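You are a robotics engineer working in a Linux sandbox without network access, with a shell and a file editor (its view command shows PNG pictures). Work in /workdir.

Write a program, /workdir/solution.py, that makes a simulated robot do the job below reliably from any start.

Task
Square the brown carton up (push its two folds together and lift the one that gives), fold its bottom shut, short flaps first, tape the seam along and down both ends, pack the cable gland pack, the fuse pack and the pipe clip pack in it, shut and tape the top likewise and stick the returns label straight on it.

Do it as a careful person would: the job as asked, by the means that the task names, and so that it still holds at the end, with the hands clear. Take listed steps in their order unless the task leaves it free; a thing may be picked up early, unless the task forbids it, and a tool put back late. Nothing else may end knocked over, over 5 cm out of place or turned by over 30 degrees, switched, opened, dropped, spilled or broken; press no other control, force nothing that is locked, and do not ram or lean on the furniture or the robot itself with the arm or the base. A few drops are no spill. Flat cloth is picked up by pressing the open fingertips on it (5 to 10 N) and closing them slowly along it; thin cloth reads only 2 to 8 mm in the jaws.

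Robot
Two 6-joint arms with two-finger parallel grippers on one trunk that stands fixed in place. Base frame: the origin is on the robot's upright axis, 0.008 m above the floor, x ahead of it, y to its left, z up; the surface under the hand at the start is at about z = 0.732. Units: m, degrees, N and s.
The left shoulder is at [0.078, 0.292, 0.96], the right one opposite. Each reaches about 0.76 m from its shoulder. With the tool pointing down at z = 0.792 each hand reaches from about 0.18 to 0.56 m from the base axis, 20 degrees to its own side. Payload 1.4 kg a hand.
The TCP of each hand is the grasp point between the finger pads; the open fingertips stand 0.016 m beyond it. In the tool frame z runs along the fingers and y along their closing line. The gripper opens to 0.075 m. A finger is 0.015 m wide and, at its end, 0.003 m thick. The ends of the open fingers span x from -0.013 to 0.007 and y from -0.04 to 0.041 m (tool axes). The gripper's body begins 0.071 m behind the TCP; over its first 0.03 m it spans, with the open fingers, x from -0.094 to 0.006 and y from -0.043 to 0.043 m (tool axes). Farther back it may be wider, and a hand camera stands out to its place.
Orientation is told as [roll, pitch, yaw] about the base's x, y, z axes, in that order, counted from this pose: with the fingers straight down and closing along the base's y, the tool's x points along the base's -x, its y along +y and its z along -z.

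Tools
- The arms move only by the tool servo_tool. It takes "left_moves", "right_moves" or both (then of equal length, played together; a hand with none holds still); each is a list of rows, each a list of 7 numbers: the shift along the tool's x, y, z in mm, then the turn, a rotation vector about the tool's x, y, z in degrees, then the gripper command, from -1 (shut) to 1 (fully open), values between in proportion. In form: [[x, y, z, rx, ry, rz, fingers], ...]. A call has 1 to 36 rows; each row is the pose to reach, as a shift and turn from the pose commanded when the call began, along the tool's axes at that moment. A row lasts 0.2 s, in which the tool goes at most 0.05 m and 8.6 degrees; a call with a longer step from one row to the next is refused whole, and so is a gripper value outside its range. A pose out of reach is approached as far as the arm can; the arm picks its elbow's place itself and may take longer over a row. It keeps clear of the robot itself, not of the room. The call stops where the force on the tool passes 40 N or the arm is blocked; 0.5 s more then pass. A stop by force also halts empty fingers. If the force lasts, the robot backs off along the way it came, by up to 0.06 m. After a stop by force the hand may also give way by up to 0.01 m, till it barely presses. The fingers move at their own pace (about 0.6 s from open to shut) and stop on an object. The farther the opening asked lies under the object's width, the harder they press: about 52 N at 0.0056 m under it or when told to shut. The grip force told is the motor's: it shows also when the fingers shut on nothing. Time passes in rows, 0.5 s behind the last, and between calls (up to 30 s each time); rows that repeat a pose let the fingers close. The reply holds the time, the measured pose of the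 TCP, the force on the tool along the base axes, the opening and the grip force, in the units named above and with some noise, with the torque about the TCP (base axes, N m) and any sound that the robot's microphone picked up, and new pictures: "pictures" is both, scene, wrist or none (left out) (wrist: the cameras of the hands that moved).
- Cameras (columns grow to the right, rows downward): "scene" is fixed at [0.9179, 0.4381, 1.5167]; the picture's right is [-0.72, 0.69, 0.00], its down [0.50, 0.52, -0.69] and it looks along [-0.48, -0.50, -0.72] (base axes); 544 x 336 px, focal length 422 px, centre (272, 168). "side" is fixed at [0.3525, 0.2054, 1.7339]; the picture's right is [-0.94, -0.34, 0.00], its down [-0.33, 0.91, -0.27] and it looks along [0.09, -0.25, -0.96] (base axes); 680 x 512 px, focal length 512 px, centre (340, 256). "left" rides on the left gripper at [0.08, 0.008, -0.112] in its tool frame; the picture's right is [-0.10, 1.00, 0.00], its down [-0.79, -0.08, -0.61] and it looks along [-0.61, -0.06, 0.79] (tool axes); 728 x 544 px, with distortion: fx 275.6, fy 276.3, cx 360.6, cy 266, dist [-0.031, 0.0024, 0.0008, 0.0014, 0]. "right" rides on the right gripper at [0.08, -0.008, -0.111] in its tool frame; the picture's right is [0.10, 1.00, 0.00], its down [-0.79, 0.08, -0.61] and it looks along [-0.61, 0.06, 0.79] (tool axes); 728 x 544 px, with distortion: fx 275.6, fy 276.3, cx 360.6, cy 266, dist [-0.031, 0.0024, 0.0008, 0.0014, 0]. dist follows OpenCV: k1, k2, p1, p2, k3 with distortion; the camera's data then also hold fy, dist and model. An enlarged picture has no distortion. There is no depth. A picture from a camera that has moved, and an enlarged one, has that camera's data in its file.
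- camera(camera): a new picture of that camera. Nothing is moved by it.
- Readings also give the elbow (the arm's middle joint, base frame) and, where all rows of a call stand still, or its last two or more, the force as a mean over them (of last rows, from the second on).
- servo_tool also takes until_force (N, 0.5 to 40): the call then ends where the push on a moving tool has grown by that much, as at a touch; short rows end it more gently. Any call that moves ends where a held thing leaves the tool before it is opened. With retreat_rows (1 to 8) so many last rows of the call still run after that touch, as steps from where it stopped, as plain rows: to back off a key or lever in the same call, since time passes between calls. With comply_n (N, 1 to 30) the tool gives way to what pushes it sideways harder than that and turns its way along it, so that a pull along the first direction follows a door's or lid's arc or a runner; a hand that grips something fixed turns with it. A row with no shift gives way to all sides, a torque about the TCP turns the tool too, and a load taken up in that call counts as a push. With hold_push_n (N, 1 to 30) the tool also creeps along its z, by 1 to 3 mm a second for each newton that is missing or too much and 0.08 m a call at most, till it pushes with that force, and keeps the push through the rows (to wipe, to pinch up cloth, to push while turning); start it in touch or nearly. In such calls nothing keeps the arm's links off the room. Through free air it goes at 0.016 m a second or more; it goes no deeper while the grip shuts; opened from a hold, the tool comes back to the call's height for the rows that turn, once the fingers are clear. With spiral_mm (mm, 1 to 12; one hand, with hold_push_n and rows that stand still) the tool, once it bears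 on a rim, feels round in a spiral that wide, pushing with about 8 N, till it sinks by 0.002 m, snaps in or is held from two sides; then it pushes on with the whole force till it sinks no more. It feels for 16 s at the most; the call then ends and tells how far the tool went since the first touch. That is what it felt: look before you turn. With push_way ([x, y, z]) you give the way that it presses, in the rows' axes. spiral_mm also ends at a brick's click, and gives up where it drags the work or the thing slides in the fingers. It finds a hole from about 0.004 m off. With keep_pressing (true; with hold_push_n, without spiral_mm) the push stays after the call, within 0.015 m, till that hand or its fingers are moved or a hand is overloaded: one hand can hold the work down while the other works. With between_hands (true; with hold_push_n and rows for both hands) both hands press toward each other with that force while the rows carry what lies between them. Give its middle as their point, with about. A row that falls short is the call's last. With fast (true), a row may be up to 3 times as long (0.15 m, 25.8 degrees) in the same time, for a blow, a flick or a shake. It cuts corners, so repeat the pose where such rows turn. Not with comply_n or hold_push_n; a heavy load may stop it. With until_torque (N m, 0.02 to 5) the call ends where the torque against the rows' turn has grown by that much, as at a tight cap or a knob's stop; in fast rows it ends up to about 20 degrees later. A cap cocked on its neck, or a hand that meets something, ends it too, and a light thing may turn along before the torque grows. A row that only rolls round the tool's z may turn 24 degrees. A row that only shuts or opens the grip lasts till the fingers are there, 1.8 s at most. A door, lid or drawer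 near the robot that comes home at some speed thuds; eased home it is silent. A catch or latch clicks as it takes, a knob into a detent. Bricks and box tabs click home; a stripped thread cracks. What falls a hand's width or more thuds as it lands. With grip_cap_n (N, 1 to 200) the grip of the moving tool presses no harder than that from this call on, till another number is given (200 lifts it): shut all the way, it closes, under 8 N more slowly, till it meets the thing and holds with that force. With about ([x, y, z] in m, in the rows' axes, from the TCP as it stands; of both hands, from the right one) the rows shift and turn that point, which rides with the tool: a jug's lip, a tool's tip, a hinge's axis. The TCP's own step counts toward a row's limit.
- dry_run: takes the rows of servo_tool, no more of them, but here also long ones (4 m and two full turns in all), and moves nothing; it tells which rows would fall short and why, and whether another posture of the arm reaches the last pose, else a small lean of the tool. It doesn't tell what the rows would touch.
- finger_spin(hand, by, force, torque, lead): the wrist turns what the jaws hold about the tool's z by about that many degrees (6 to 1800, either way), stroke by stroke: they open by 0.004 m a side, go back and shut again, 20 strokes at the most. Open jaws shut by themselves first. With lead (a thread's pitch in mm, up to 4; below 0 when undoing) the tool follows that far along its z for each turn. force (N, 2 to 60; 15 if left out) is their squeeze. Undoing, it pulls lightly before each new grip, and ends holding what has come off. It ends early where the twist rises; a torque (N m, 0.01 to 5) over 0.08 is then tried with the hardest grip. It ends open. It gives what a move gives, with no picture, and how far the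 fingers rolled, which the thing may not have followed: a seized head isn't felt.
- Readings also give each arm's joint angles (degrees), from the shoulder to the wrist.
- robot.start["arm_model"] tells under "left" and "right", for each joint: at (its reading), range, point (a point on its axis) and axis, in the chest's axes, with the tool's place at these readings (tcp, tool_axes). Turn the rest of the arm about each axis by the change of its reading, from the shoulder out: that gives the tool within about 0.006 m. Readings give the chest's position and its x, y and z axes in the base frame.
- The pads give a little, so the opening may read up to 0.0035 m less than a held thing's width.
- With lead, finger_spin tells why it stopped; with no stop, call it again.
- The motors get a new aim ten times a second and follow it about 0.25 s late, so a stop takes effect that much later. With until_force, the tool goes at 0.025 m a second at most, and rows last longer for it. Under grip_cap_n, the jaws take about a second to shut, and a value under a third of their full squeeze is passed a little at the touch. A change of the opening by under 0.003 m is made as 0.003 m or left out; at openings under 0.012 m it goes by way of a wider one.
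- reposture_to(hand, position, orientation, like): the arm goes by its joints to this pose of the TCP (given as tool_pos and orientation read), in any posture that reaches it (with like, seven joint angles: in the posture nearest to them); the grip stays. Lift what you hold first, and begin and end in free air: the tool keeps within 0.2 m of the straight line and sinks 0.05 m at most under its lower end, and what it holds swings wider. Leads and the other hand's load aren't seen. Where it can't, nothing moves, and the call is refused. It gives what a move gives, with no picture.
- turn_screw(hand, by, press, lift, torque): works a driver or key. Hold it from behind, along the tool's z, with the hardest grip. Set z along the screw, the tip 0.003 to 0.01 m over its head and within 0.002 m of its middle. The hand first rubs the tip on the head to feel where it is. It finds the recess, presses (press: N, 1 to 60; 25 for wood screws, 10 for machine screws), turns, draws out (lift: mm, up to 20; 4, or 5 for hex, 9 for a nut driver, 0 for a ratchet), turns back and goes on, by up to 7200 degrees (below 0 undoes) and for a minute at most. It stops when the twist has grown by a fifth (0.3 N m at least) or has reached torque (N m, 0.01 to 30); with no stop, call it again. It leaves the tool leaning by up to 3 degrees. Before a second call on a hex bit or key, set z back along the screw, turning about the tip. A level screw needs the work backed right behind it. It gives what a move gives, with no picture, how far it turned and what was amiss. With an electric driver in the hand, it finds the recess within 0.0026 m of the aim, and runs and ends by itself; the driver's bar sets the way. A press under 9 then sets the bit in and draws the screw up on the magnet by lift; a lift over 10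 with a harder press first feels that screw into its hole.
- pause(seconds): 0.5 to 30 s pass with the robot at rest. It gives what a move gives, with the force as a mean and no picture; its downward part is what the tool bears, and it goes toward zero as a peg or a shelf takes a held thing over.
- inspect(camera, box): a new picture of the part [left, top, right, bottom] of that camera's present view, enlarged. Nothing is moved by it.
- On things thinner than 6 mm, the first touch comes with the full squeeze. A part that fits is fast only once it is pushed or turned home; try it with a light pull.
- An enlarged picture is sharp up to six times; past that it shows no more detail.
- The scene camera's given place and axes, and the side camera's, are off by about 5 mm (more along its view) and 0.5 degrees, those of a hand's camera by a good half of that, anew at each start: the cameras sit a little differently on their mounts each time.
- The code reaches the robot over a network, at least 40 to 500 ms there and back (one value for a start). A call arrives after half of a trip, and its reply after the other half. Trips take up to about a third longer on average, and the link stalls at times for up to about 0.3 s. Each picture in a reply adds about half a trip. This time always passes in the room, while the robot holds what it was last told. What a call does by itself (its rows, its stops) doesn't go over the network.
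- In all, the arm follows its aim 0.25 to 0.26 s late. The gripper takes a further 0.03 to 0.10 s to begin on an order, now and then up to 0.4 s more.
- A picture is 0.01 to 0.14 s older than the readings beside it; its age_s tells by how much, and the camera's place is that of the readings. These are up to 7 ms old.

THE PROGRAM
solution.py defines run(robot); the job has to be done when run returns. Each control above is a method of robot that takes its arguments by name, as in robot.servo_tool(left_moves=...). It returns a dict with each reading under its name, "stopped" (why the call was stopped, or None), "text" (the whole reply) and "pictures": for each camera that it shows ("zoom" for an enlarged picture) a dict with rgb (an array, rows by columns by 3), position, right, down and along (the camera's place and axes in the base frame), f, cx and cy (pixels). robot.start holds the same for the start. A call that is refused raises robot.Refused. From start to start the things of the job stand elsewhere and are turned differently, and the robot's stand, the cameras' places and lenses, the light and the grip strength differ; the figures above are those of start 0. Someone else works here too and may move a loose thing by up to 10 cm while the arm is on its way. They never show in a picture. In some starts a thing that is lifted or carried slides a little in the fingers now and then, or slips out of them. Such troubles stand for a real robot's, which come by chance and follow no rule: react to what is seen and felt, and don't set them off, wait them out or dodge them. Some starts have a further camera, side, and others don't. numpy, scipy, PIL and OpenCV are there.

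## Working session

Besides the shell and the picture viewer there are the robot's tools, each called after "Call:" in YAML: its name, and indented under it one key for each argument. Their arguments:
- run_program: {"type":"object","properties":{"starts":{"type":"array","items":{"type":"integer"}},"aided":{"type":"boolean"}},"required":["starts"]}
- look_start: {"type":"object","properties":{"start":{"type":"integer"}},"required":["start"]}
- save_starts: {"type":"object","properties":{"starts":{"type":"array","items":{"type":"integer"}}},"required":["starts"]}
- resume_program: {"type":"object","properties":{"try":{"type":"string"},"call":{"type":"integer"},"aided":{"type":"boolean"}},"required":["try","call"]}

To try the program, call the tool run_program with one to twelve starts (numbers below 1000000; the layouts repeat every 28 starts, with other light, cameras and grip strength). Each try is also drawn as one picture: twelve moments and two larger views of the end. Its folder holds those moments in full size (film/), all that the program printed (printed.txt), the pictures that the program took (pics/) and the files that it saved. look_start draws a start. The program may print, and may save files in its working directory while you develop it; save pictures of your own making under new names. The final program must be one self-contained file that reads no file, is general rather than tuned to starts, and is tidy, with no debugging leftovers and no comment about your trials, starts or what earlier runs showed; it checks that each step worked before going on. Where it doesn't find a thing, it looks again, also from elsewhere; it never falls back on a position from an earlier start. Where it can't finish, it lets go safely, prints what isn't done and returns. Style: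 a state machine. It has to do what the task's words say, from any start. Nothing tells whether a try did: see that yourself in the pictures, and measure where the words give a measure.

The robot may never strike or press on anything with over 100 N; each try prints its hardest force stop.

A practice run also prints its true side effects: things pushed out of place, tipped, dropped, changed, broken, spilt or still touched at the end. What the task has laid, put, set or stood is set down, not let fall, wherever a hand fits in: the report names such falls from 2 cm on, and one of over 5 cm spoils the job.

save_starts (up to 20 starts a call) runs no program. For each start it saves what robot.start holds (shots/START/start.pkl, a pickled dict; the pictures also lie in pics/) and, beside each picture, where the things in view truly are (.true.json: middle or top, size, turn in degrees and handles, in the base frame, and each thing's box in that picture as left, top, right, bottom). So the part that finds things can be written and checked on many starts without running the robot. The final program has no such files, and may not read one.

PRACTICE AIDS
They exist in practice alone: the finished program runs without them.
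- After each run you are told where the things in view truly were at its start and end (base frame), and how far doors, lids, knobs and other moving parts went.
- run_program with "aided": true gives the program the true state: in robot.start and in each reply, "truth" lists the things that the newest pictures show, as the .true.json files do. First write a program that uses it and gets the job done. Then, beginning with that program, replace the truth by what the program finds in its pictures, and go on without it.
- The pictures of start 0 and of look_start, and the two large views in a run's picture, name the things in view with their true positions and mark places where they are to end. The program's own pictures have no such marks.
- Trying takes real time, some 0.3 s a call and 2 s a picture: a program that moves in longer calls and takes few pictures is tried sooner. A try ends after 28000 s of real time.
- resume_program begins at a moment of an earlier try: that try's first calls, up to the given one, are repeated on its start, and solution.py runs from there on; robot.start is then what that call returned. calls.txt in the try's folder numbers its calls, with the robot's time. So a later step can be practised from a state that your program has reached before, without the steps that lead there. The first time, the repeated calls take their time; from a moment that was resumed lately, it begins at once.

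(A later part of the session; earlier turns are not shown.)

Call:
run_program:
  starts: [497,498,499,500,501,502,503,504]
  aided: true

```text
start 497: the program ran to its end; ended at 1032 s after 720 calls; force stops 0; side effects: none; picture: runs/187_start497/film.png
truly, at the start (base frame, m): brown carton middle [0.396, -0.005, 0.749], turned -69.0 degrees; cable gland pack middle [0.306, 0.358, 0.767], turned -68.0 degrees; brown carton inside top [0.354, -0.021, 0.825], turned -69.0 degrees; fuse pack middle [0.484, 0.485, 0.757], turned -54.0 degrees; pipe clip pack middle [0.546, 0.209, 0.766], turned 132.0 degrees; returns label middle [0.544, 0.347, 0.822], turned -82.0 degrees; brown carton left bottom flap middle [0.304, -0.003, 0.755], turned to 0.0 degrees (shut 90.0, open 0.0); brown carton front bottom flap middle [0.313, -0.037, 0.749], turned to 0.0 degrees (shut 90.0, open 0.0); brown carton left wall middle [0.383, 0.028, 0.755], turned to 2.0 degrees (shut 90.0, open 0.0); brown carton back bottom flap middle [0.368, -0.177, 0.758], turned to 0.0 degrees (shut 90.0, open 0.0); brown carton left top flap middle [0.462, 0.058, 0.755], turned to 0.0 degrees (shut 90.0, open 0.0); brown carton back wall middle [0.45, -0.145, 0.758], turned to 178.0 degrees (shut 90.0, open 0.0); brown carton front top flap middle [0.479, 0.027, 0.749], turned to 0.0 degrees (shut 90.0, open 0.0); brown carton back top flap middle [0.533, -0.113, 0.758], turned to 0.0 degrees (shut 90.0, open 0.0); label feeder middle [0.569, 0.351, 0.784], turned -82.0 degrees
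truly, at the end (base frame, m): brown carton middle [0.494, -0.029, 0.799], turned -43.0 degrees; cable gland pack middle [0.503, -0.087, 0.774], turned -47.0 degrees; brown carton inside top [0.442, -0.085, 0.755], turned -43.0 degrees; fuse pack middle [0.482, -0.12, 0.803], turned -43.0 degrees; pipe clip pack middle [0.45, -0.139, 0.773], turned 144.0 degrees; returns label middle [0.471, -0.062, 0.852], turned -132.0 degrees; brown carton back top flap middle [0.42, -0.117, 0.85], turned to 90.2 degrees (shut 90.0, open 0.0); brown carton back wall middle [0.394, -0.145, 0.799], turned to 92.0 degrees (shut 90.0, open 0.0); brown carton right top flap middle [0.497, -0.138, 0.846], turned to 90.0 degrees (shut 90.0, open 0.0); brown carton left top flap middle [0.391, -0.036, 0.846], turned to 90.0 degrees (shut 90.0, open 0.0); brown carton front top flap middle [0.468, -0.057, 0.85], turned to 90.3 degrees (shut 90.0, open 0.0); brown carton right wall middle [0.526, -0.163, 0.799], turned to 88.0 degrees (shut 90.0, open 0.0); brown carton back bottom flap middle [0.42, -0.117, 0.749], turned to 90.0 degrees (shut 90.0, open 0.0); label feeder middle [0.569, 0.351, 0.784], turned -82.0 degrees; brown carton left wall middle [0.362, -0.011, 0.799], turned to 88.0 degrees (shut 90.0, open 0.0); brown carton left bottom flap middle [0.391, -0.036, 0.752], turned to 89.7 degrees (shut 90.0, open 0.0)
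truly, parts that move: brown carton left bottom flap turns from 90 (shut) to 0 (open) degrees: 0 at the start, 0 to 113.5 on the way, 89.7 at the end; brown carton front bottom flap turns from 90 (shut) to 0 (open) degrees: 0 at the start, 0 to 90.3 on the way, 90 at the end; brown carton left wall turns from 90 (shut) to 0 (open) degrees: 2 at the start, 2 to 135 on the way, 88 at the end; brown carton back bottom flap turns from 90 (shut) to 0 (open) degrees: 0 at the start, -9.6 to 90.3 on the way, 90 at the end; brown carton left top flap turns from 90 (shut) to 0 (open) degrees: 0 at the start, 0 to 117 on the way, 90 at the end; brown carton back wall turns from 90 (shut) to 0 (open) degrees: 178 at the start, 45 to 178 on the way, 92 at the end; brown carton front top flap turns from 90 (shut) to 0 (open) degrees: 0 at the start, -9.9 to 90.3 on the way, 90.3 at the end; brown carton back top flap turns from 90 (shut) to 0 (open) degrees: 0 at the start, 0 to 90.3 on the way, 90.2 at the end

start 498: the program ran to its end; ended at 929 s after 688 calls; force stops 0; side effects: none; picture: runs/187_start498/film.png
truly, at the start (base frame, m): brown carton middle [0.388, 0.018, 0.746], turned -83.0 degrees; cable gland pack middle [0.334, 0.222, 0.765], turned -67.0 degrees; brown carton inside top [0.344, 0.013, 0.823], turned -83.0 degrees; fuse pack middle [0.437, 0.199, 0.755], turned -172.0 degrees; pipe clip pack middle [0.287, 0.366, 0.764], turned -46.0 degrees; returns label middle [0.553, 0.252, 0.82], turned -97.0 degrees; brown carton left bottom flap middle [0.299, 0.043, 0.753], turned to 0.0 degrees (shut 90.0, open 0.0); brown carton front bottom flap middle [0.3, 0.008, 0.746], turned to 0.0 degrees (shut 90.0, open 0.0);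 brown carton left wall middle [0.384, 0.053, 0.753], turned to 2.0 degrees (shut 90.0, open 0.0); brown carton back bottom flap middle [0.318, -0.141, 0.755], turned to 0.0 degrees (shut 90.0, open 0.0); brown carton back wall middle [0.406, -0.13, 0.755], turned to 178.0 degrees (shut 90.0, open 0.0); brown carton right bottom flap middle [0.326, -0.176, 0.749], turned to -0.0 degrees (shut 90.0, open 0.0); brown carton left top flap middle [0.468, 0.064, 0.753], turned to 0.0 degrees (shut 90.0, open 0.0); brown carton front top flap middle [0.476, 0.029, 0.746], turned to 0.0 degrees (shut 90.0, open 0.0); brown carton right wall middle [0.411, -0.166, 0.749], turned to 2.0 degrees (shut 90.0, open 0.0); brown carton back top flap middle [0.494, -0.12, 0.755], turned to 0.0 degrees (shut 90.0, open 0.0)
truly, at the end (base frame, m): brown carton middle [0.49, -0.025, 0.797], turned -44.0 degrees; cable gland pack middle [0.5, -0.083, 0.772], turned -48.0 degrees; brown carton inside top [0.437, -0.08, 0.752], turned -44.0 degrees; fuse pack middle [0.478, -0.115, 0.801], turned 136.0 degrees; pipe clip pack middle [0.454, -0.139, 0.771], turned -42.0 degrees; returns label middle [0.466, -0.06, 0.85], turned -133.0 degrees; brown carton back top flap middle [0.414, -0.111, 0.848], turned to 90.2 degrees (shut 90.0, open 0.0); brown carton back wall middle [0.388, -0.139, 0.797], turned to 92.0 degrees (shut 90.0, open 0.0); brown carton right top flap middle [0.491, -0.134, 0.844], turned to 90.0 degrees (shut 90.0, open 0.0); brown carton left top flap middle [0.387, -0.03, 0.844], turned to 90.0 degrees (shut 90.0, open 0.0); brown carton front top flap middle [0.464, -0.052, 0.847], turned to 90.3 degrees (shut 90.0, open 0.0); brown carton right wall middle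 [0.52, -0.159, 0.797], turned to 88.0 degrees (shut 90.0, open 0.0); brown carton back bottom flap middle [0.414, -0.111, 0.746], turned to 90.0 degrees (shut 90.0, open 0.0); label feeder middle [0.579, 0.249, 0.782], turned -97.0 degrees; brown carton left wall middle [0.358, -0.005, 0.797], turned to 88.0 degrees (shut 90.0, open 0.0); brown carton left bottom flap middle [0.387, -0.03, 0.75], turned to 89.7 degrees (shut 90.0, open 0.0)
truly, parts that move: brown carton left bottom flap turns from 90 (shut) to 0 (open) degrees: 0 at the start, 0 to 116.2 on the way, 89.7 at the end; brown carton front bottom flap turns from 90 (shut) to 0 (open) degrees: 0 at the start, -0.6 to 90.3 on the way, 90 at the end; brown carton left wall turns from 90 (shut) to 0 (open) degrees: 2 at the start, 2 to 135 on the way, 88 at the end; brown carton back bottom flap turns from 90 (shut) to 0 (open) degrees: 0 at the start, -8.4 to 90.3 on the way, 90 at the end; brown carton back wall turns from 90 (shut) to 0 (open) degrees: 178 at the start, 45 to 178 on the way, 92 at the end; brown carton right bottom flap turns from 90 (shut) to 0 (open) degrees: -0 at the start, -0 to 114.8 on the way, 89.7 at the end; brown carton left top flap turns from 90 (shut) to 0 (open) degrees: 0 at the start, 0 to 120.6 on the way, 90 at the end; brown carton front top flap turns from 90 (shut) to 0 (open) degrees: 0 at the start, -8.6 to 90.3 on the way, 90.3 at the end

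start 499: the program ran to its end; ended at 1053 s after 746 calls; force stops 0; side effects: none; picture: runs/187_start499/film.png
truly, at the start (base frame, m): cable gland pack middle [0.325, 0.29, 0.769], turned -86.0 degrees; brown carton inside top [0.493, 0.094, 0.828], turned -111.0 degrees; fuse pack middle [0.514, 0.427, 0.759], turned 118.0 degrees; pipe clip pack middle [0.372, 0.435, 0.768], turned -1.0 degrees; returns label middle [0.554, 0.307, 0.825], turned -88.0 degrees; brown carton back bottom flap middle [0.398, -0.03, 0.76], turned to 0.0 degrees (shut 90.0, open 0.0); brown carton right bottom flap middle [0.389, -0.064, 0.754], turned to -0.0 degrees (shut 90.0, open 0.0); brown carton back wall middle [0.481, -0.062, 0.76], turned to 178.0 degrees (shut 90.0, open 0.0); brown carton front bottom flap middle [0.452, 0.11, 0.751], turned to 0.0 degrees (shut 90.0, open 0.0); brown carton left bottom flap middle [0.468, 0.142, 0.758], turned to 0.0 degrees (shut 90.0, open 0.0); brown carton back top flap middle [0.564, -0.094, 0.76], turned to 0.0 degrees (shut 90.0, open 0.0); brown carton left wall middle [0.548, 0.111, 0.758], turned to 2.0 degrees (shut 90.0, open 0.0); label feeder middle [0.58, 0.308, 0.787], turned -88.0 degrees; brown carton front top flap middle [0.618, 0.046, 0.751], turned to 0.0 degrees (shut 90.0, open 0.0); brown carton left top flap middle [0.627, 0.08, 0.758], turned to 0.0 degrees (shut 90.0, open 0.0)
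truly, at the end (base frame, m): brown carton middle [0.488, -0.031, 0.802], turned -43.0 degrees; cable gland pack middle [0.497, -0.088, 0.776], turned -51.0 degrees; brown carton inside top [0.436, -0.088, 0.757], turned -43.0 degrees; fuse pack middle [0.474, -0.124, 0.806], turned 137.0 degrees; pipe clip pack middle [0.454, -0.147, 0.775], turned -40.0 degrees; returns label middle [0.46, -0.061, 0.854], turned -132.0 degrees; brown carton back top flap middle [0.414, -0.12, 0.852], turned to 90.2 degrees (shut 90.0, open 0.0); brown carton back wall middle [0.388, -0.148, 0.802], turned to 92.1 degrees (shut 90.0, open 0.0); brown carton right top flap middle [0.491, -0.14, 0.849], turned to 90.0 degrees (shut 90.0, open 0.0); brown carton left top flap middle [0.385, -0.039, 0.849], turned to 90.0 degrees (shut 90.0, open 0.0); brown carton front top flap middle [0.462, -0.059, 0.852], turned to 90.3 degrees (shut 90.0, open 0.0); blue tape gun middle [0.487, -0.402, 0.778], turned 12.0 degrees; brown carton right wall middle [0.52, -0.165, 0.802], turned to 87.9 degrees (shut 90.0, open 0.0); brown carton back bottom flap middle [0.414, -0.12, 0.751], turned to 90.0 degrees (shut 90.0, open 0.0); brown carton left wall middle [0.355, -0.014, 0.802], turned to 87.9 degrees (shut 90.0, open 0.0); label feeder middle [0.58, 0.308, 0.787], turned -88.0 degrees
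truly, parts that move: brown carton back bottom flap turns from 90 (shut) to 0 (open) degrees: 0 at the start, -8.7 to 90.3 on the way, 90 at the end; brown carton right bottom flap turns from 90 (shut) to 0 (open) degrees: -0 at the start, -0 to 115.1 on the way, 89.7 at the end; brown carton back wall turns from 90 (shut) to 0 (open) degrees: 178 at the start, 45 to 178 on the way, 92.1 at the end; brown carton front bottom flap turns from 90 (shut) to 0 (open) degrees: 0 at the start, -2.3 to 90.3 on the way, 90 at the end; brown carton left bottom flap turns from 90 (shut) to 0 (open) degrees: 0 at the start, 0 to 115.9 on the way, 89.7 at the end; brown carton back top flap turns from 90 (shut) to 0 (open) degrees: 0 at the start, -2.3 to 90.3 on the way, 90.2 at the end; brown carton left wall turns from 90 (shut) to 0 (open) degrees: 2 at the start, 2 to 135 on the way, 87.9 at the end; brown carton front top flap turns from 90 (shut) to 0 (open) degrees: 0 at the start, -8.9 to 90.3 on the way, 90.3 at the end

start 500: the program ran to its end; ended at 440 s after 327 calls; force stops 0; side effects: none; picture: runs/187_start500/film.png
truly, at the start (base frame, m): cable gland pack middle [0.33, 0.02, 0.754], turned 42.0 degrees; brown carton inside top [0.343, -0.231, 0.812], turned -105.0 degrees; fuse pack middle [0.451, -0.008, 0.744], turned -155.0 degrees; pipe clip pack middle [0.535, 0.15, 0.753], turned 135.0 degrees; returns label middle [0.63, -0.014, 0.809], turned -109.0 degrees; brown carton front bottom flap middle [0.301, -0.219, 0.736], turned to 0.0 degrees (shut 90.0, open 0.0); brown carton left bottom flap middle [0.313, -0.186, 0.742], turned to 0.0 degrees (shut 90.0, open 0.0); brown carton left wall middle [0.396, -0.208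, 0.742], turned to 2.0 degrees (shut 90.0, open 0.0); brown carton back bottom flap middle [0.262, -0.364, 0.745], turned to 0.0 degrees (shut 90.0, open 0.0); brown carton back wall middle [0.348, -0.387, 0.745], turned to 178.0 degrees (shut 90.0, open 0.0); brown carton left top flap middle [0.478, -0.23, 0.742], turned to 0.0 degrees (shut 90.0, open 0.0); brown carton front top flap middle [0.473, -0.265, 0.736], turned to 0.0 degrees (shut 90.0, open 0.0); brown carton back top flap middle [0.434, -0.41, 0.745], turned to 0.0 degrees (shut 90.0, open 0.0); blue tape gun middle [0.403, -0.612, 0.763], turned -20.0 degrees
truly, at the end (base frame, m): brown carton middle [0.364, -0.167, 0.86], turned -46.0 degrees; cable gland pack middle [0.428, 0.27, 0.754], turned -135.0 degrees; brown carton inside top [0.419, -0.114, 0.905], turned -46.0 degrees; fuse pack middle [0.601, 0.252, 0.744], turned 134.0 degrees; pipe clip pack middle [0.535, 0.15, 0.753], turned 135.0 degrees; returns label middle [0.63, -0.014, 0.809], turned -109.0 degrees; brown carton front bottom flap middle [0.364, -0.167, 0.949], turned to 0.1 degrees (shut 90.0, open 0.0); brown carton right bottom flap middle [0.497, -0.195, 0.945], turned to -0.0 degrees (shut 90.0, open 0.0); brown carton right wall middle [0.497, -0.194, 0.86], turned to 89.9 degrees (shut 90.0, open 0.0); brown carton left bottom flap middle [0.342, -0.034, 0.945], turned to -0.0 degrees (shut 90.0, open 0.0); brown carton front top flap middle [0.364, -0.167, 0.772], turned to 1.3 degrees (shut 90.0, open 0.0); brown carton back bottom flap middle [0.476, -0.06, 0.949], turned to -2.2 degrees (shut 90.0, open 0.0); brown carton left wall middle [0.342, -0.034, 0.86], turned to 89.9 degrees (shut 90.0, open 0.0);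 brown carton right top flap middle [0.497, -0.195, 0.775], turned to -0.0 degrees (shut 90.0, open 0.0); brown carton back wall middle [0.475, -0.061, 0.86], turned to 90.1 degrees (shut 90.0, open 0.0); brown carton left top flap middle [0.342, -0.034, 0.775], turned to -0.0 degrees (shut 90.0, open 0.0)
truly, parts that move: brown carton front bottom flap turns from 90 (shut) to 0 (open) degrees: 0 at the start, 0 to 0.1 on the way, 0.1 at the end; brown carton left bottom flap turns from 90 (shut) to 0 (open) degrees: 0 at the start, 0 to 0 on the way, -0 at the end; brown carton left wall turns from 90 (shut) to 0 (open) degrees: 2 at the start, 2 to 135 on the way, 89.9 at the end; brown carton back bottom flap turns from 90 (shut) to 0 (open) degrees: 0 at the start, -13.2 to 0 on the way, -2.2 at the end; brown carton back wall turns from 90 (shut) to 0 (open) degrees: 178 at the start, 45 to 178 on the way, 90.1 at the end; brown carton left top flap turns from 90 (shut) to 0 (open) degrees: 0 at the start, 0 to 0 on the way, -0 at the end; brown carton front top flap turns from 90 (shut) to 0 (open) degrees: 0 at the start, 0 to 1.3 on the way, 1.3 at the end; brown carton back top flap turns from 90 (shut) to 0 (open) degrees: 0 at the start, 0 to 0 on the way, 0 at the end

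start 501: the program ran to its end; ended at 992 s after 733 calls; force stops 0; side effects: none; picture: runs/187_start501/film.png
truly, at the start (base frame, m): brown carton middle [0.392, -0.165, 0.737], turned -102.0 degrees; cable gland pack middle [0.598, 0.221, 0.755], turned 178.0 degrees; brown carton inside top [0.348, -0.155, 0.813], turned -102.0 degrees; fuse pack middle [0.456, -0.01, 0.745], turned -13.0 degrees; pipe clip pack middle [0.581, 0.022, 0.754], turned 168.0 degrees; returns label middle [0.698, -0.005, 0.81], turned -101.0 degrees; brown carton front bottom flap middle [0.305, -0.146, 0.737], turned to 0.0 degrees (shut 90.0, open 0.0); brown carton left bottom flap middle [0.316, -0.112, 0.743], turned to 0.0 degrees (shut 90.0, open 0.0); brown carton back bottom flap middle [0.273, -0.293, 0.746], turned to 0.0 degrees (shut 90.0, open 0.0); brown carton left wall middle [0.399, -0.13, 0.743], turned to 2.0 degrees (shut 90.0, open 0.0); brown carton back wall middle [0.36, -0.311, 0.746], turned to 178.0 degrees (shut 90.0, open 0.0); brown carton right bottom flap middle [0.27, -0.328, 0.739], turned to -0.0 degrees (shut 90.0, open 0.0); brown carton right wall middle [0.353, -0.346, 0.739], turned to 2.0 degrees (shut 90.0, open 0.0); brown carton left top flap middle [0.482, -0.148, 0.743], turned to 0.0 degrees (shut 90.0, open 0.0); brown carton front top flap middle [0.479, -0.183, 0.737], turned to 0.0 degrees (shut 90.0, open 0.0); brown carton back top flap middle [0.447, -0.33, 0.746], turned to 0.0 degrees (shut 90.0, open 0.0)
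truly, at the end (base frame, m): brown carton middle [0.499, -0.047, 0.787], turned -43.0 degrees; cable gland pack middle [0.502, -0.11, 0.762], turned 135.0 degrees; brown carton inside top [0.446, -0.102, 0.743], turned -43.0 degrees; fuse pack middle [0.484, -0.14, 0.792], turned -45.0 degrees; pipe clip pack middle [0.459, -0.156, 0.761], turned 136.0 degrees; returns label middle [0.472, -0.078, 0.84], turned -134.0 degrees; brown carton back top flap middle [0.423, -0.134, 0.838], turned to 90.2 degrees (shut 90.0, open 0.0); brown carton back wall middle [0.397, -0.162, 0.787], turned to 92.0 degrees (shut 90.0, open 0.0); brown carton right top flap middle [0.5, -0.156, 0.834], turned to 90.0 degrees (shut 90.0, open 0.0); brown carton left top flap middle [0.395, -0.053, 0.834], turned to 90.0 degrees (shut 90.0, open 0.0); brown carton front top flap middle [0.472, -0.074, 0.838], turned to 90.3 degrees (shut 90.0, open 0.0); brown carton right wall middle [0.529, -0.181, 0.787], turned to 88.0 degrees (shut 90.0, open 0.0); brown carton back bottom flap middle [0.423, -0.134, 0.737], turned to 90.0 degrees (shut 90.0, open 0.0); brown carton left wall middle [0.366, -0.027, 0.787], turned to 88.0 degrees (shut 90.0, open 0.0); brown carton left bottom flap middle [0.395, -0.053, 0.74], turned to 89.7 degrees (shut 90.0, open 0.0); brown carton front bottom flap middle [0.472, -0.074, 0.737], turned to 90.0 degrees (shut 90.0, open 0.0)
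truly, parts that move: brown carton front bottom flap turns from 90 (shut) to 0 (open) degrees: 0 at the start, -0.9 to 90.3 on the way, 90 at the end; brown carton left bottom flap turns from 90 (shut) to 0 (open) degrees: 0 at the start, 0 to 116.3 on the way, 89.7 at the end; brown carton back bottom flap turns from 90 (shut) to 0 (open) degrees: 0 at the start, -12.7 to 90.3 on the way, 90 at the end; brown carton left wall turns from 90 (shut) to 0 (open) degrees: 2 at the start, 2 to 135 on the way, 88 at the end; brown carton back wall turns from 90 (shut) to 0 (open) degrees: 178 at the start, 45 to 178 on the way, 92 at the end; brown carton right bottom flap turns from 90 (shut) to 0 (open) degrees: -0 at the start, -0 to 113.7 on the way, 89.7 at the end; brown carton right wall turns from 90 (shut) to 0 (open) degrees: 2 at the start, 2 to 135 on the way, 88 at the end; brown carton left top flap turns from 90 (shut) to 0 (open) degrees: 0 at the start, 0 to 116 on the way, 90 at the end

start 502: the program ran to its end; ended at 1025 s after 712 calls; force stops 0; side effects: none; picture: runs/187_start502/film.png
truly, at the start (base frame, m): brown carton middle [0.381, -0.164, 0.741], turned -8.0 degrees; cable gland pack middle [0.314, 0.105, 0.759], turned -75.0 degrees; brown carton inside top [0.374, -0.208, 0.818], turned -8.0 degrees; fuse pack middle [0.479, 0.254, 0.749], turned 36.0 degrees; pipe clip pack middle [0.45, 0.106, 0.758], turned 132.0 degrees; returns label middle [0.563, 0.1, 0.814], turned -89.0 degrees; brown carton left wall middle [0.346, -0.159, 0.747], turned to 2.0 degrees (shut 90.0, open 0.0); brown carton left bottom flap middle [0.334, -0.243, 0.747], turned to 0.0 degrees (shut 90.0, open 0.0); brown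 carton front bottom flap middle [0.368, -0.252, 0.741], turned to 0.0 degrees (shut 90.0, open 0.0); brown carton left top flap middle [0.358, -0.075, 0.747], turned to 0.0 degrees (shut 90.0, open 0.0); brown carton front top flap middle [0.393, -0.076, 0.741], turned to 0.0 degrees (shut 90.0, open 0.0); brown carton back wall middle [0.529, -0.186, 0.75], turned to 178.0 degrees (shut 90.0, open 0.0); brown carton back bottom flap middle [0.516, -0.274, 0.75], turned to 0.0 degrees (shut 90.0, open 0.0); brown carton back top flap middle [0.542, -0.098, 0.75], turned to 0.0 degrees (shut 90.0, open 0.0); brown carton right top flap middle [0.576, -0.107, 0.743], turned to -0.0 degrees (shut 90.0, open 0.0)
truly, at the end (base frame, m): brown carton middle [0.475, -0.047, 0.791], turned -41.0 degrees; cable gland pack middle [0.489, -0.101, 0.766], turned -42.0 degrees; brown carton inside top [0.424, -0.105, 0.747], turned -41.0 degrees; fuse pack middle [0.462, -0.14, 0.795], turned -43.0 degrees; pipe clip pack middle [0.446, -0.164, 0.765], turned 139.0 degrees; returns label middle [0.451, -0.083, 0.844], turned -129.0 degrees; brown carton back top flap middle [0.402, -0.137, 0.842], turned to 90.2 degrees (shut 90.0, open 0.0); brown carton back wall middle [0.377, -0.166, 0.791], turned to 92.0 degrees (shut 90.0, open 0.0); brown carton right top flap middle [0.48, -0.156, 0.838], turned to 90.0 degrees (shut 90.0, open 0.0); brown carton left top flap middle [0.371, -0.057, 0.838], turned to 90.0 degrees (shut 90.0, open 0.0); brown carton front top flap middle [0.45, -0.076, 0.842], turned to 90.3 degrees (shut 90.0, open 0.0); brown carton right wall middle [0.51, -0.181, 0.791], turned to 88.0 degrees (shut 90.0, open 0.0); brown carton back bottom flap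 middle [0.402, -0.137, 0.741], turned to 90.0 degrees (shut 90.0, open 0.0); brown carton left wall middle [0.342, -0.033, 0.791], turned to 88.0 degrees (shut 90.0, open 0.0); brown carton left bottom flap middle [0.371, -0.057, 0.745], turned to 89.7 degrees (shut 90.0, open 0.0); brown carton front bottom flap middle [0.45, -0.076, 0.741], turned to 90.0 degrees (shut 90.0, open 0.0)
truly, parts that move: brown carton left wall turns from 90 (shut) to 0 (open) degrees: 2 at the start, 2 to 135 on the way, 88 at the end; brown carton left bottom flap turns from 90 (shut) to 0 (open) degrees: 0 at the start, 0 to 111.5 on the way, 89.7 at the end; brown carton front bottom flap turns from 90 (shut) to 0 (open) degrees: 0 at the start, -0.7 to 90.3 on the way, 90 at the end; brown carton left top flap turns from 90 (shut) to 0 (open) degrees: 0 at the start, 0 to 116.4 on the way, 90 at the end; brown carton front top flap turns from 90 (shut) to 0 (open) degrees: 0 at the start, -7.6 to 90.3 on the way, 90.3 at the end; brown carton back wall turns from 90 (shut) to 0 (open) degrees: 178 at the start, 45 to 178 on the way, 92 at the end; brown carton back bottom flap turns from 90 (shut) to 0 (open) degrees: 0 at the start, -12.5 to 90.3 on the way, 90 at the end; brown carton back top flap turns from 90 (shut) to 0 (open) degrees: 0 at the start, -1 to 90.3 on the way, 90.2 at the end

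start 503: the program ran to its end; ended at 509 s after 394 calls; force stops 0; side effects: none; picture: runs/187_start503/film.png
truly, at the start (base frame, m): brown carton middle [0.542, -0.238, 0.745], turned -95.0 degrees; cable gland pack middle [0.532, -0.008, 0.763], turned -179.0 degrees; brown carton inside top [0.498, -0.233, 0.822], turned -95.0 degrees; fuse pack middle [0.696, 0.016, 0.753], turned 58.0 degrees; pipe clip pack middle [0.721, 0.153, 0.762], turned 104.0 degrees; returns label middle [0.78, -0.043, 0.818], turned -106.0 degrees; brown carton front bottom flap middle [0.454, -0.229, 0.745], turned to 0.0 degrees (shut 90.0, open 0.0); brown carton left bottom flap middle [0.461, -0.194, 0.752], turned to 0.0 degrees (shut 90.0, open 0.0); brown carton back bottom flap middle [0.439, -0.378, 0.754], turned to 0.0 degrees (shut 90.0, open 0.0); brown carton left wall middle [0.545, -0.203, 0.752], turned to 2.0 degrees (shut 90.0, open 0.0); brown carton back wall middle [0.528, -0.387, 0.754], turned to 178.0 degrees (shut 90.0, open 0.0); brown carton left top flap middle [0.63, -0.211, 0.752], turned to 0.0 degrees (shut 90.0, open 0.0); brown carton front top flap middle [0.631, -0.246, 0.745], turned to 0.0 degrees (shut 90.0, open 0.0); brown carton back top flap middle [0.616, -0.395, 0.754], turned to 0.0 degrees (shut 90.0, open 0.0)
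truly, at the end (base frame, m): brown carton middle [0.49, -0.125, 0.87], turned -38.0 degrees; cable gland pack middle [0.619, 0.28, 0.763], turned -144.0 degrees; brown carton inside top [0.537, -0.065, 0.914], turned -38.0 degrees; fuse pack middle [0.578, 0.355, 0.753], turned -59.0 degrees; pipe clip pack middle [0.562, 0.118, 0.762], turned 103.0 degrees; returns label middle [0.78, -0.043, 0.818], turned -106.0 degrees; brown carton front bottom flap middle [0.491, -0.125, 0.959], turned to 0.4 degrees (shut 90.0, open 0.0); brown carton left bottom flap middle [0.471, -0.015, 0.945], turned to 42.4 degrees (shut 90.0, open 0.0); blue tape gun middle [0.443, -0.49, 0.772], turned 50.0 degrees; brown carton front top flap middle [0.49, -0.125, 0.781], turned to 0.3 degrees (shut 90.0, open 0.0); brown carton right bottom flap middle [0.614, -0.123, 0.95], turned to 29.7 degrees (shut 90.0, open 0.0); brown carton left wall middle [0.451, 0.002, 0.87], turned to 87.5 degrees (shut 90.0, open 0.0); brown carton right wall middle [0.628, -0.135, 0.87], turned to 87.5 degrees (shut 90.0, open 0.0); brown carton back bottom flap middle [0.59, -0.007, 0.959], turned to -1.4 degrees (shut 90.0, open 0.0); brown carton left top flap middle [0.452, 0.002, 0.785], turned to 0.9 degrees (shut 90.0, open 0.0); brown carton back wall middle [0.589, -0.008, 0.87], turned to 92.5 degrees (shut 90.0, open 0.0)
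truly, parts that move: brown carton front bottom flap turns from 90 (shut) to 0 (open) degrees: 0 at the start, -1.8 to 1.3 on the way, 0.4 at the end; brown carton left bottom flap turns from 90 (shut) to 0 (open) degrees: 0 at the start, 0 to 82.1 on the way, 42.4 at the end; brown carton back bottom flap turns from 90 (shut) to 0 (open) degrees: 0 at the start, -7.7 to 0 on the way, -1.4 at the end; brown carton left wall turns from 90 (shut) to 0 (open) degrees: 2 at the start, 2 to 135 on the way, 87.5 at the end; brown carton back wall turns from 90 (shut) to 0 (open) degrees: 178 at the start, 45 to 178 on the way, 92.5 at the end; brown carton left top flap turns from 90 (shut) to 0 (open) degrees: 0 at the start, 0 to 0.9 on the way, 0.9 at the end; brown carton front top flap turns from 90 (shut) to 0 (open) degrees: 0 at the start, -0.2 to 1.5 on the way, 0.3 at the end; brown carton back top flap turns from 90 (shut) to 0 (open) degrees: 0 at the start, -0.2 to 12.6 on the way, 1 at the end

start 504: the program ran to its end; ended at 1127 s after 704 calls; force stops 0; side effects: none; picture: runs/187_start504/film.png
truly, at the start (base frame, m): brown carton middle [0.435, -0.124, 0.732], turned -12.0 degrees; cable gland pack middle [0.339, 0.168, 0.75], turned -89.0 degrees; brown carton inside top [0.426, -0.168, 0.809], turned -12.0 degrees; fuse pack middle [0.453, 0.214, 0.74], turned -22.0 degrees; pipe clip pack middle [0.441, 0.32, 0.749], turned 171.0 degrees; returns label middle [0.566, 0.17, 0.806], turned -117.0 degrees; brown carton left wall middle [0.401, -0.117, 0.739], turned to 2.0 degrees (shut 90.0, open 0.0); brown carton left bottom flap middle [0.383, -0.2, 0.739], turned to 0.0 degrees (shut 90.0, open 0.0); brown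 carton left top flap middle [0.418, -0.034, 0.739], turned to 0.0 degrees (shut 90.0, open 0.0); brown carton front bottom flap middle [0.417, -0.211, 0.732], turned to 0.0 degrees (shut 90.0, open 0.0); brown carton front top flap middle [0.453, -0.037, 0.732], turned to 0.0 degrees (shut 90.0, open 0.0); brown carton back wall middle [0.582, -0.154, 0.741], turned to 178.0 degrees (shut 90.0, open 0.0); brown carton back bottom flap middle [0.564, -0.241, 0.741], turned to 0.0 degrees (shut 90.0, open 0.0); brown carton back top flap middle [0.6, -0.067, 0.741], turned to 0.0 degrees (shut 90.0, open 0.0)
truly, at the end (base frame, m): brown carton middle [0.489, -0.033, 0.783], turned -43.0 degrees; cable gland pack middle [0.501, -0.092, 0.758], turned -46.0 degrees; brown carton inside top [0.437, -0.089, 0.738], turned -43.0 degrees; fuse pack middle [0.478, -0.125, 0.787], turned -44.0 degrees; pipe clip pack middle [0.451, -0.146, 0.757], turned 140.0 degrees; returns label middle [0.46, -0.071, 0.835], turned -133.0 degrees; brown carton back top flap middle [0.414, -0.121, 0.833], turned to 90.2 degrees (shut 90.0, open 0.0); brown carton back wall middle [0.388, -0.149, 0.783], turned to 92.1 degrees (shut 90.0, open 0.0); brown carton right top flap middle [0.492, -0.142, 0.83], turned to 90.0 degrees (shut 90.0, open 0.0); brown carton left top flap middle [0.385, -0.04, 0.83], turned to 90.0 degrees (shut 90.0, open 0.0); brown carton front top flap middle [0.463, -0.061, 0.833], turned to 90.3 degrees (shut 90.0, open 0.0); brown carton right wall middle [0.521, -0.167, 0.783], turned to 87.9 degrees (shut 90.0, open 0.0); brown carton back bottom flap middle [0.414, -0.121, 0.732], turned to 90.0 degrees (shut 90.0, open 0.0); brown carton left wall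 middle [0.356, -0.015, 0.783], turned to 87.9 degrees (shut 90.0, open 0.0); blue tape gun middle [0.502, -0.489, 0.759], turned 8.0 degrees; brown carton left bottom flap middle [0.385, -0.04, 0.736], turned to 89.7 degrees (shut 90.0, open 0.0)
truly, parts that move: brown carton left wall turns from 90 (shut) to 0 (open) degrees: 2 at the start, 2 to 135 on the way, 87.9 at the end; brown carton left bottom flap turns from 90 (shut) to 0 (open) degrees: 0 at the start, 0 to 113 on the way, 89.7 at the end; brown carton left top flap turns from 90 (shut) to 0 (open) degrees: 0 at the start, 0 to 119.3 on the way, 90 at the end; brown carton front bottom flap turns from 90 (shut) to 0 (open) degrees: 0 at the start, -1.3 to 90.3 on the way, 90 at the end; brown carton front top flap turns from 90 (shut) to 0 (open) degrees: 0 at the start, -9.2 to 90.3 on the way, 90.3 at the end; brown carton back wall turns from 90 (shut) to 0 (open) degrees: 178 at the start, 45 to 178 on the way, 92.1 at the end; brown carton back bottom flap turns from 90 (shut) to 0 (open) degrees: 0 at the start, -7.8 to 90.3 on the way, 90 at the end; brown carton back top flap turns from 90 (shut) to 0 (open) degrees: 0 at the start, -0.5 to 90.3 on the way, 90.2 at the end
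```

```bash
cd /workdir; ./sm 187; ./rips 187; for s in 500 503; do tail -12 runs/187_start$s/printed.txt; grep "^!" runs/187_start$s/log.txt | cut -c1-200; done
```

```text
497: END in check_label@710 720 1273s (0 events)
498: END in check_label@678 688 1221s (0 events)
499: END in check_label@736 746 1324s (0 events)
500: square@132 !reach 162 right [-18.  49.  60.  89.  39. -39.] | stand@175 !SETBACK 205 the carton is not as it should be [stand, lift_by_flap, locate] | stand@208 !SETBACK 222 the carton is not as it should be [stand, locate] | stand@225 !SETBACK 239 the carton is not as it should be [stand, locate] | END in stand@310 327 553s (9 events)
501: END in check_label@723 733 1265s (0 events)
502: END in check_label@702 712 1322s (0 events)
503: arrange@52 !STOP 93 row 5 (left hand): the held thing left the tool | !SETBACK 94 an arm has been stopped [arrange, put_aside, put, travel, go, move, play, play] | square@198 !reach 226 right [-28.  53.  51.  89.  40. -31.] | fold_short_flaps@269 !SETBACK 291 a short flap does not follow [fold_short_flaps] | END in fold_short_flaps@387 394 570s (11 events)
504: finish_tape@267 !reach 295 left [19. 61. 30. 89. 51. 66.] | END in check_label@694 704 1394s (1 events)
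187_497  s256:..RRR......R.......R.R f282:RRRRR.RRRR.......RRR...<snap313> s579:..RRR......R.......R..R. f607:RRRRRRRRR......RRR...<snap636>
187_498  s247:..RRR......R.R.R f267:R.R.RR.RRRRR......RRR...<snap299> s560:..RRR......R.RR f579:RRRRRRRRR.......RRR...<snap609>
187_499  s286:..RRR......RRR f304:RRRRRRRRR......RRR...<snap333> s612:..RRR......R.RR f631:RRRRRRRRR.......RRR...<snap661>
187_500 
187_501  s296:..RRR......R.RR f315:RR.RRRRRRR.......RRR...<snap346> s602:..RRR......R.RR f622:RRRRRRRRR.......RRR...<snap652>
187_502  s273:..RRR......R.RR f293:RRRRRRRRR.......RRR...<snap323> s582:..RRR......RRR f600:RRRRRR.RRR.......RRR...<snap631>
187_503 
187_504  s248:..RRR......R.RR f267:RRRRRRRRR.......R.RR...<snap298> s573:..RRR......R.RR f592:RRRRRRRRR.......RRR...<snap622>
!reach 162 right [-18.  49.  60.  89.  39. -39.]
!SETBACK 205 the carton is not as it should be ['stand:2213', 'lift_by_flap:2242', 'locate:1952']
!SETBACK 222 the carton is not as it should be ['stand:2208', 'locate:1952']
!SETBACK 239 the carton is not as it should be ['stand:2208', 'locate:1952']
!SETBACK 256 the carton is not as it should be ['stand:2208', 'locate:1952']
!SETBACK 273 the carton is not as it should be ['stand:2208', 'locate:1952']
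!SETBACK 290 the carton is not as it should be ['stand:2208', 'locate:1952']
!SETBACK 307 the carton is not as it should be ['stand:2208', 'locate:1952']
!SETBACK 324 the carton is not as it should be ['stand:2208', 'locate:1952']
!STOP 93 stopped in row 5 (left hand): the held thing left the tool; the commanded pose is now the measured one
!SETBACK 94 an arm has been stopped ['arrange:2127', 'put_aside:2048', 'put:1987', 'travel:464', 'go:452', 'move:399', 'play:2882', 'play:445']
!reach 226 right [-28.  53.  51.  89.  40. -31.]
!SETBACK 291 a short flap does not follow ['fold_short_flaps:2338']
!SETBACK 337 the right arm has no room ['fold_short_flaps:2325', 'plan_shorts:1538', '__init__:532']
!SETBACK 345 the right arm has no room ['fold_short_flaps:2325', 'plan_shorts:1538', '__init__:532']
!SETBACK 362 the right arm has no room ['fold_short_flaps:2325', 'plan_shorts:1538', '__init__:532']
!SETBACK 370 the right arm has no room ['fold_short_flaps:2325', 'plan_shorts:1538', '__init__:532']
!SETBACK 377 the right arm has no room ['fold_short_flaps:2325', 'plan_shorts:1538', '__init__:532']
!SETBACK 384 the right arm has no room ['fold_short_flaps:2325', 'plan_shorts:1538', '__init__:532']
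!SETBACK 391 the right arm has no room ['fold_short_flaps:2325', 'plan_shorts:1538', '__init__:532']
```

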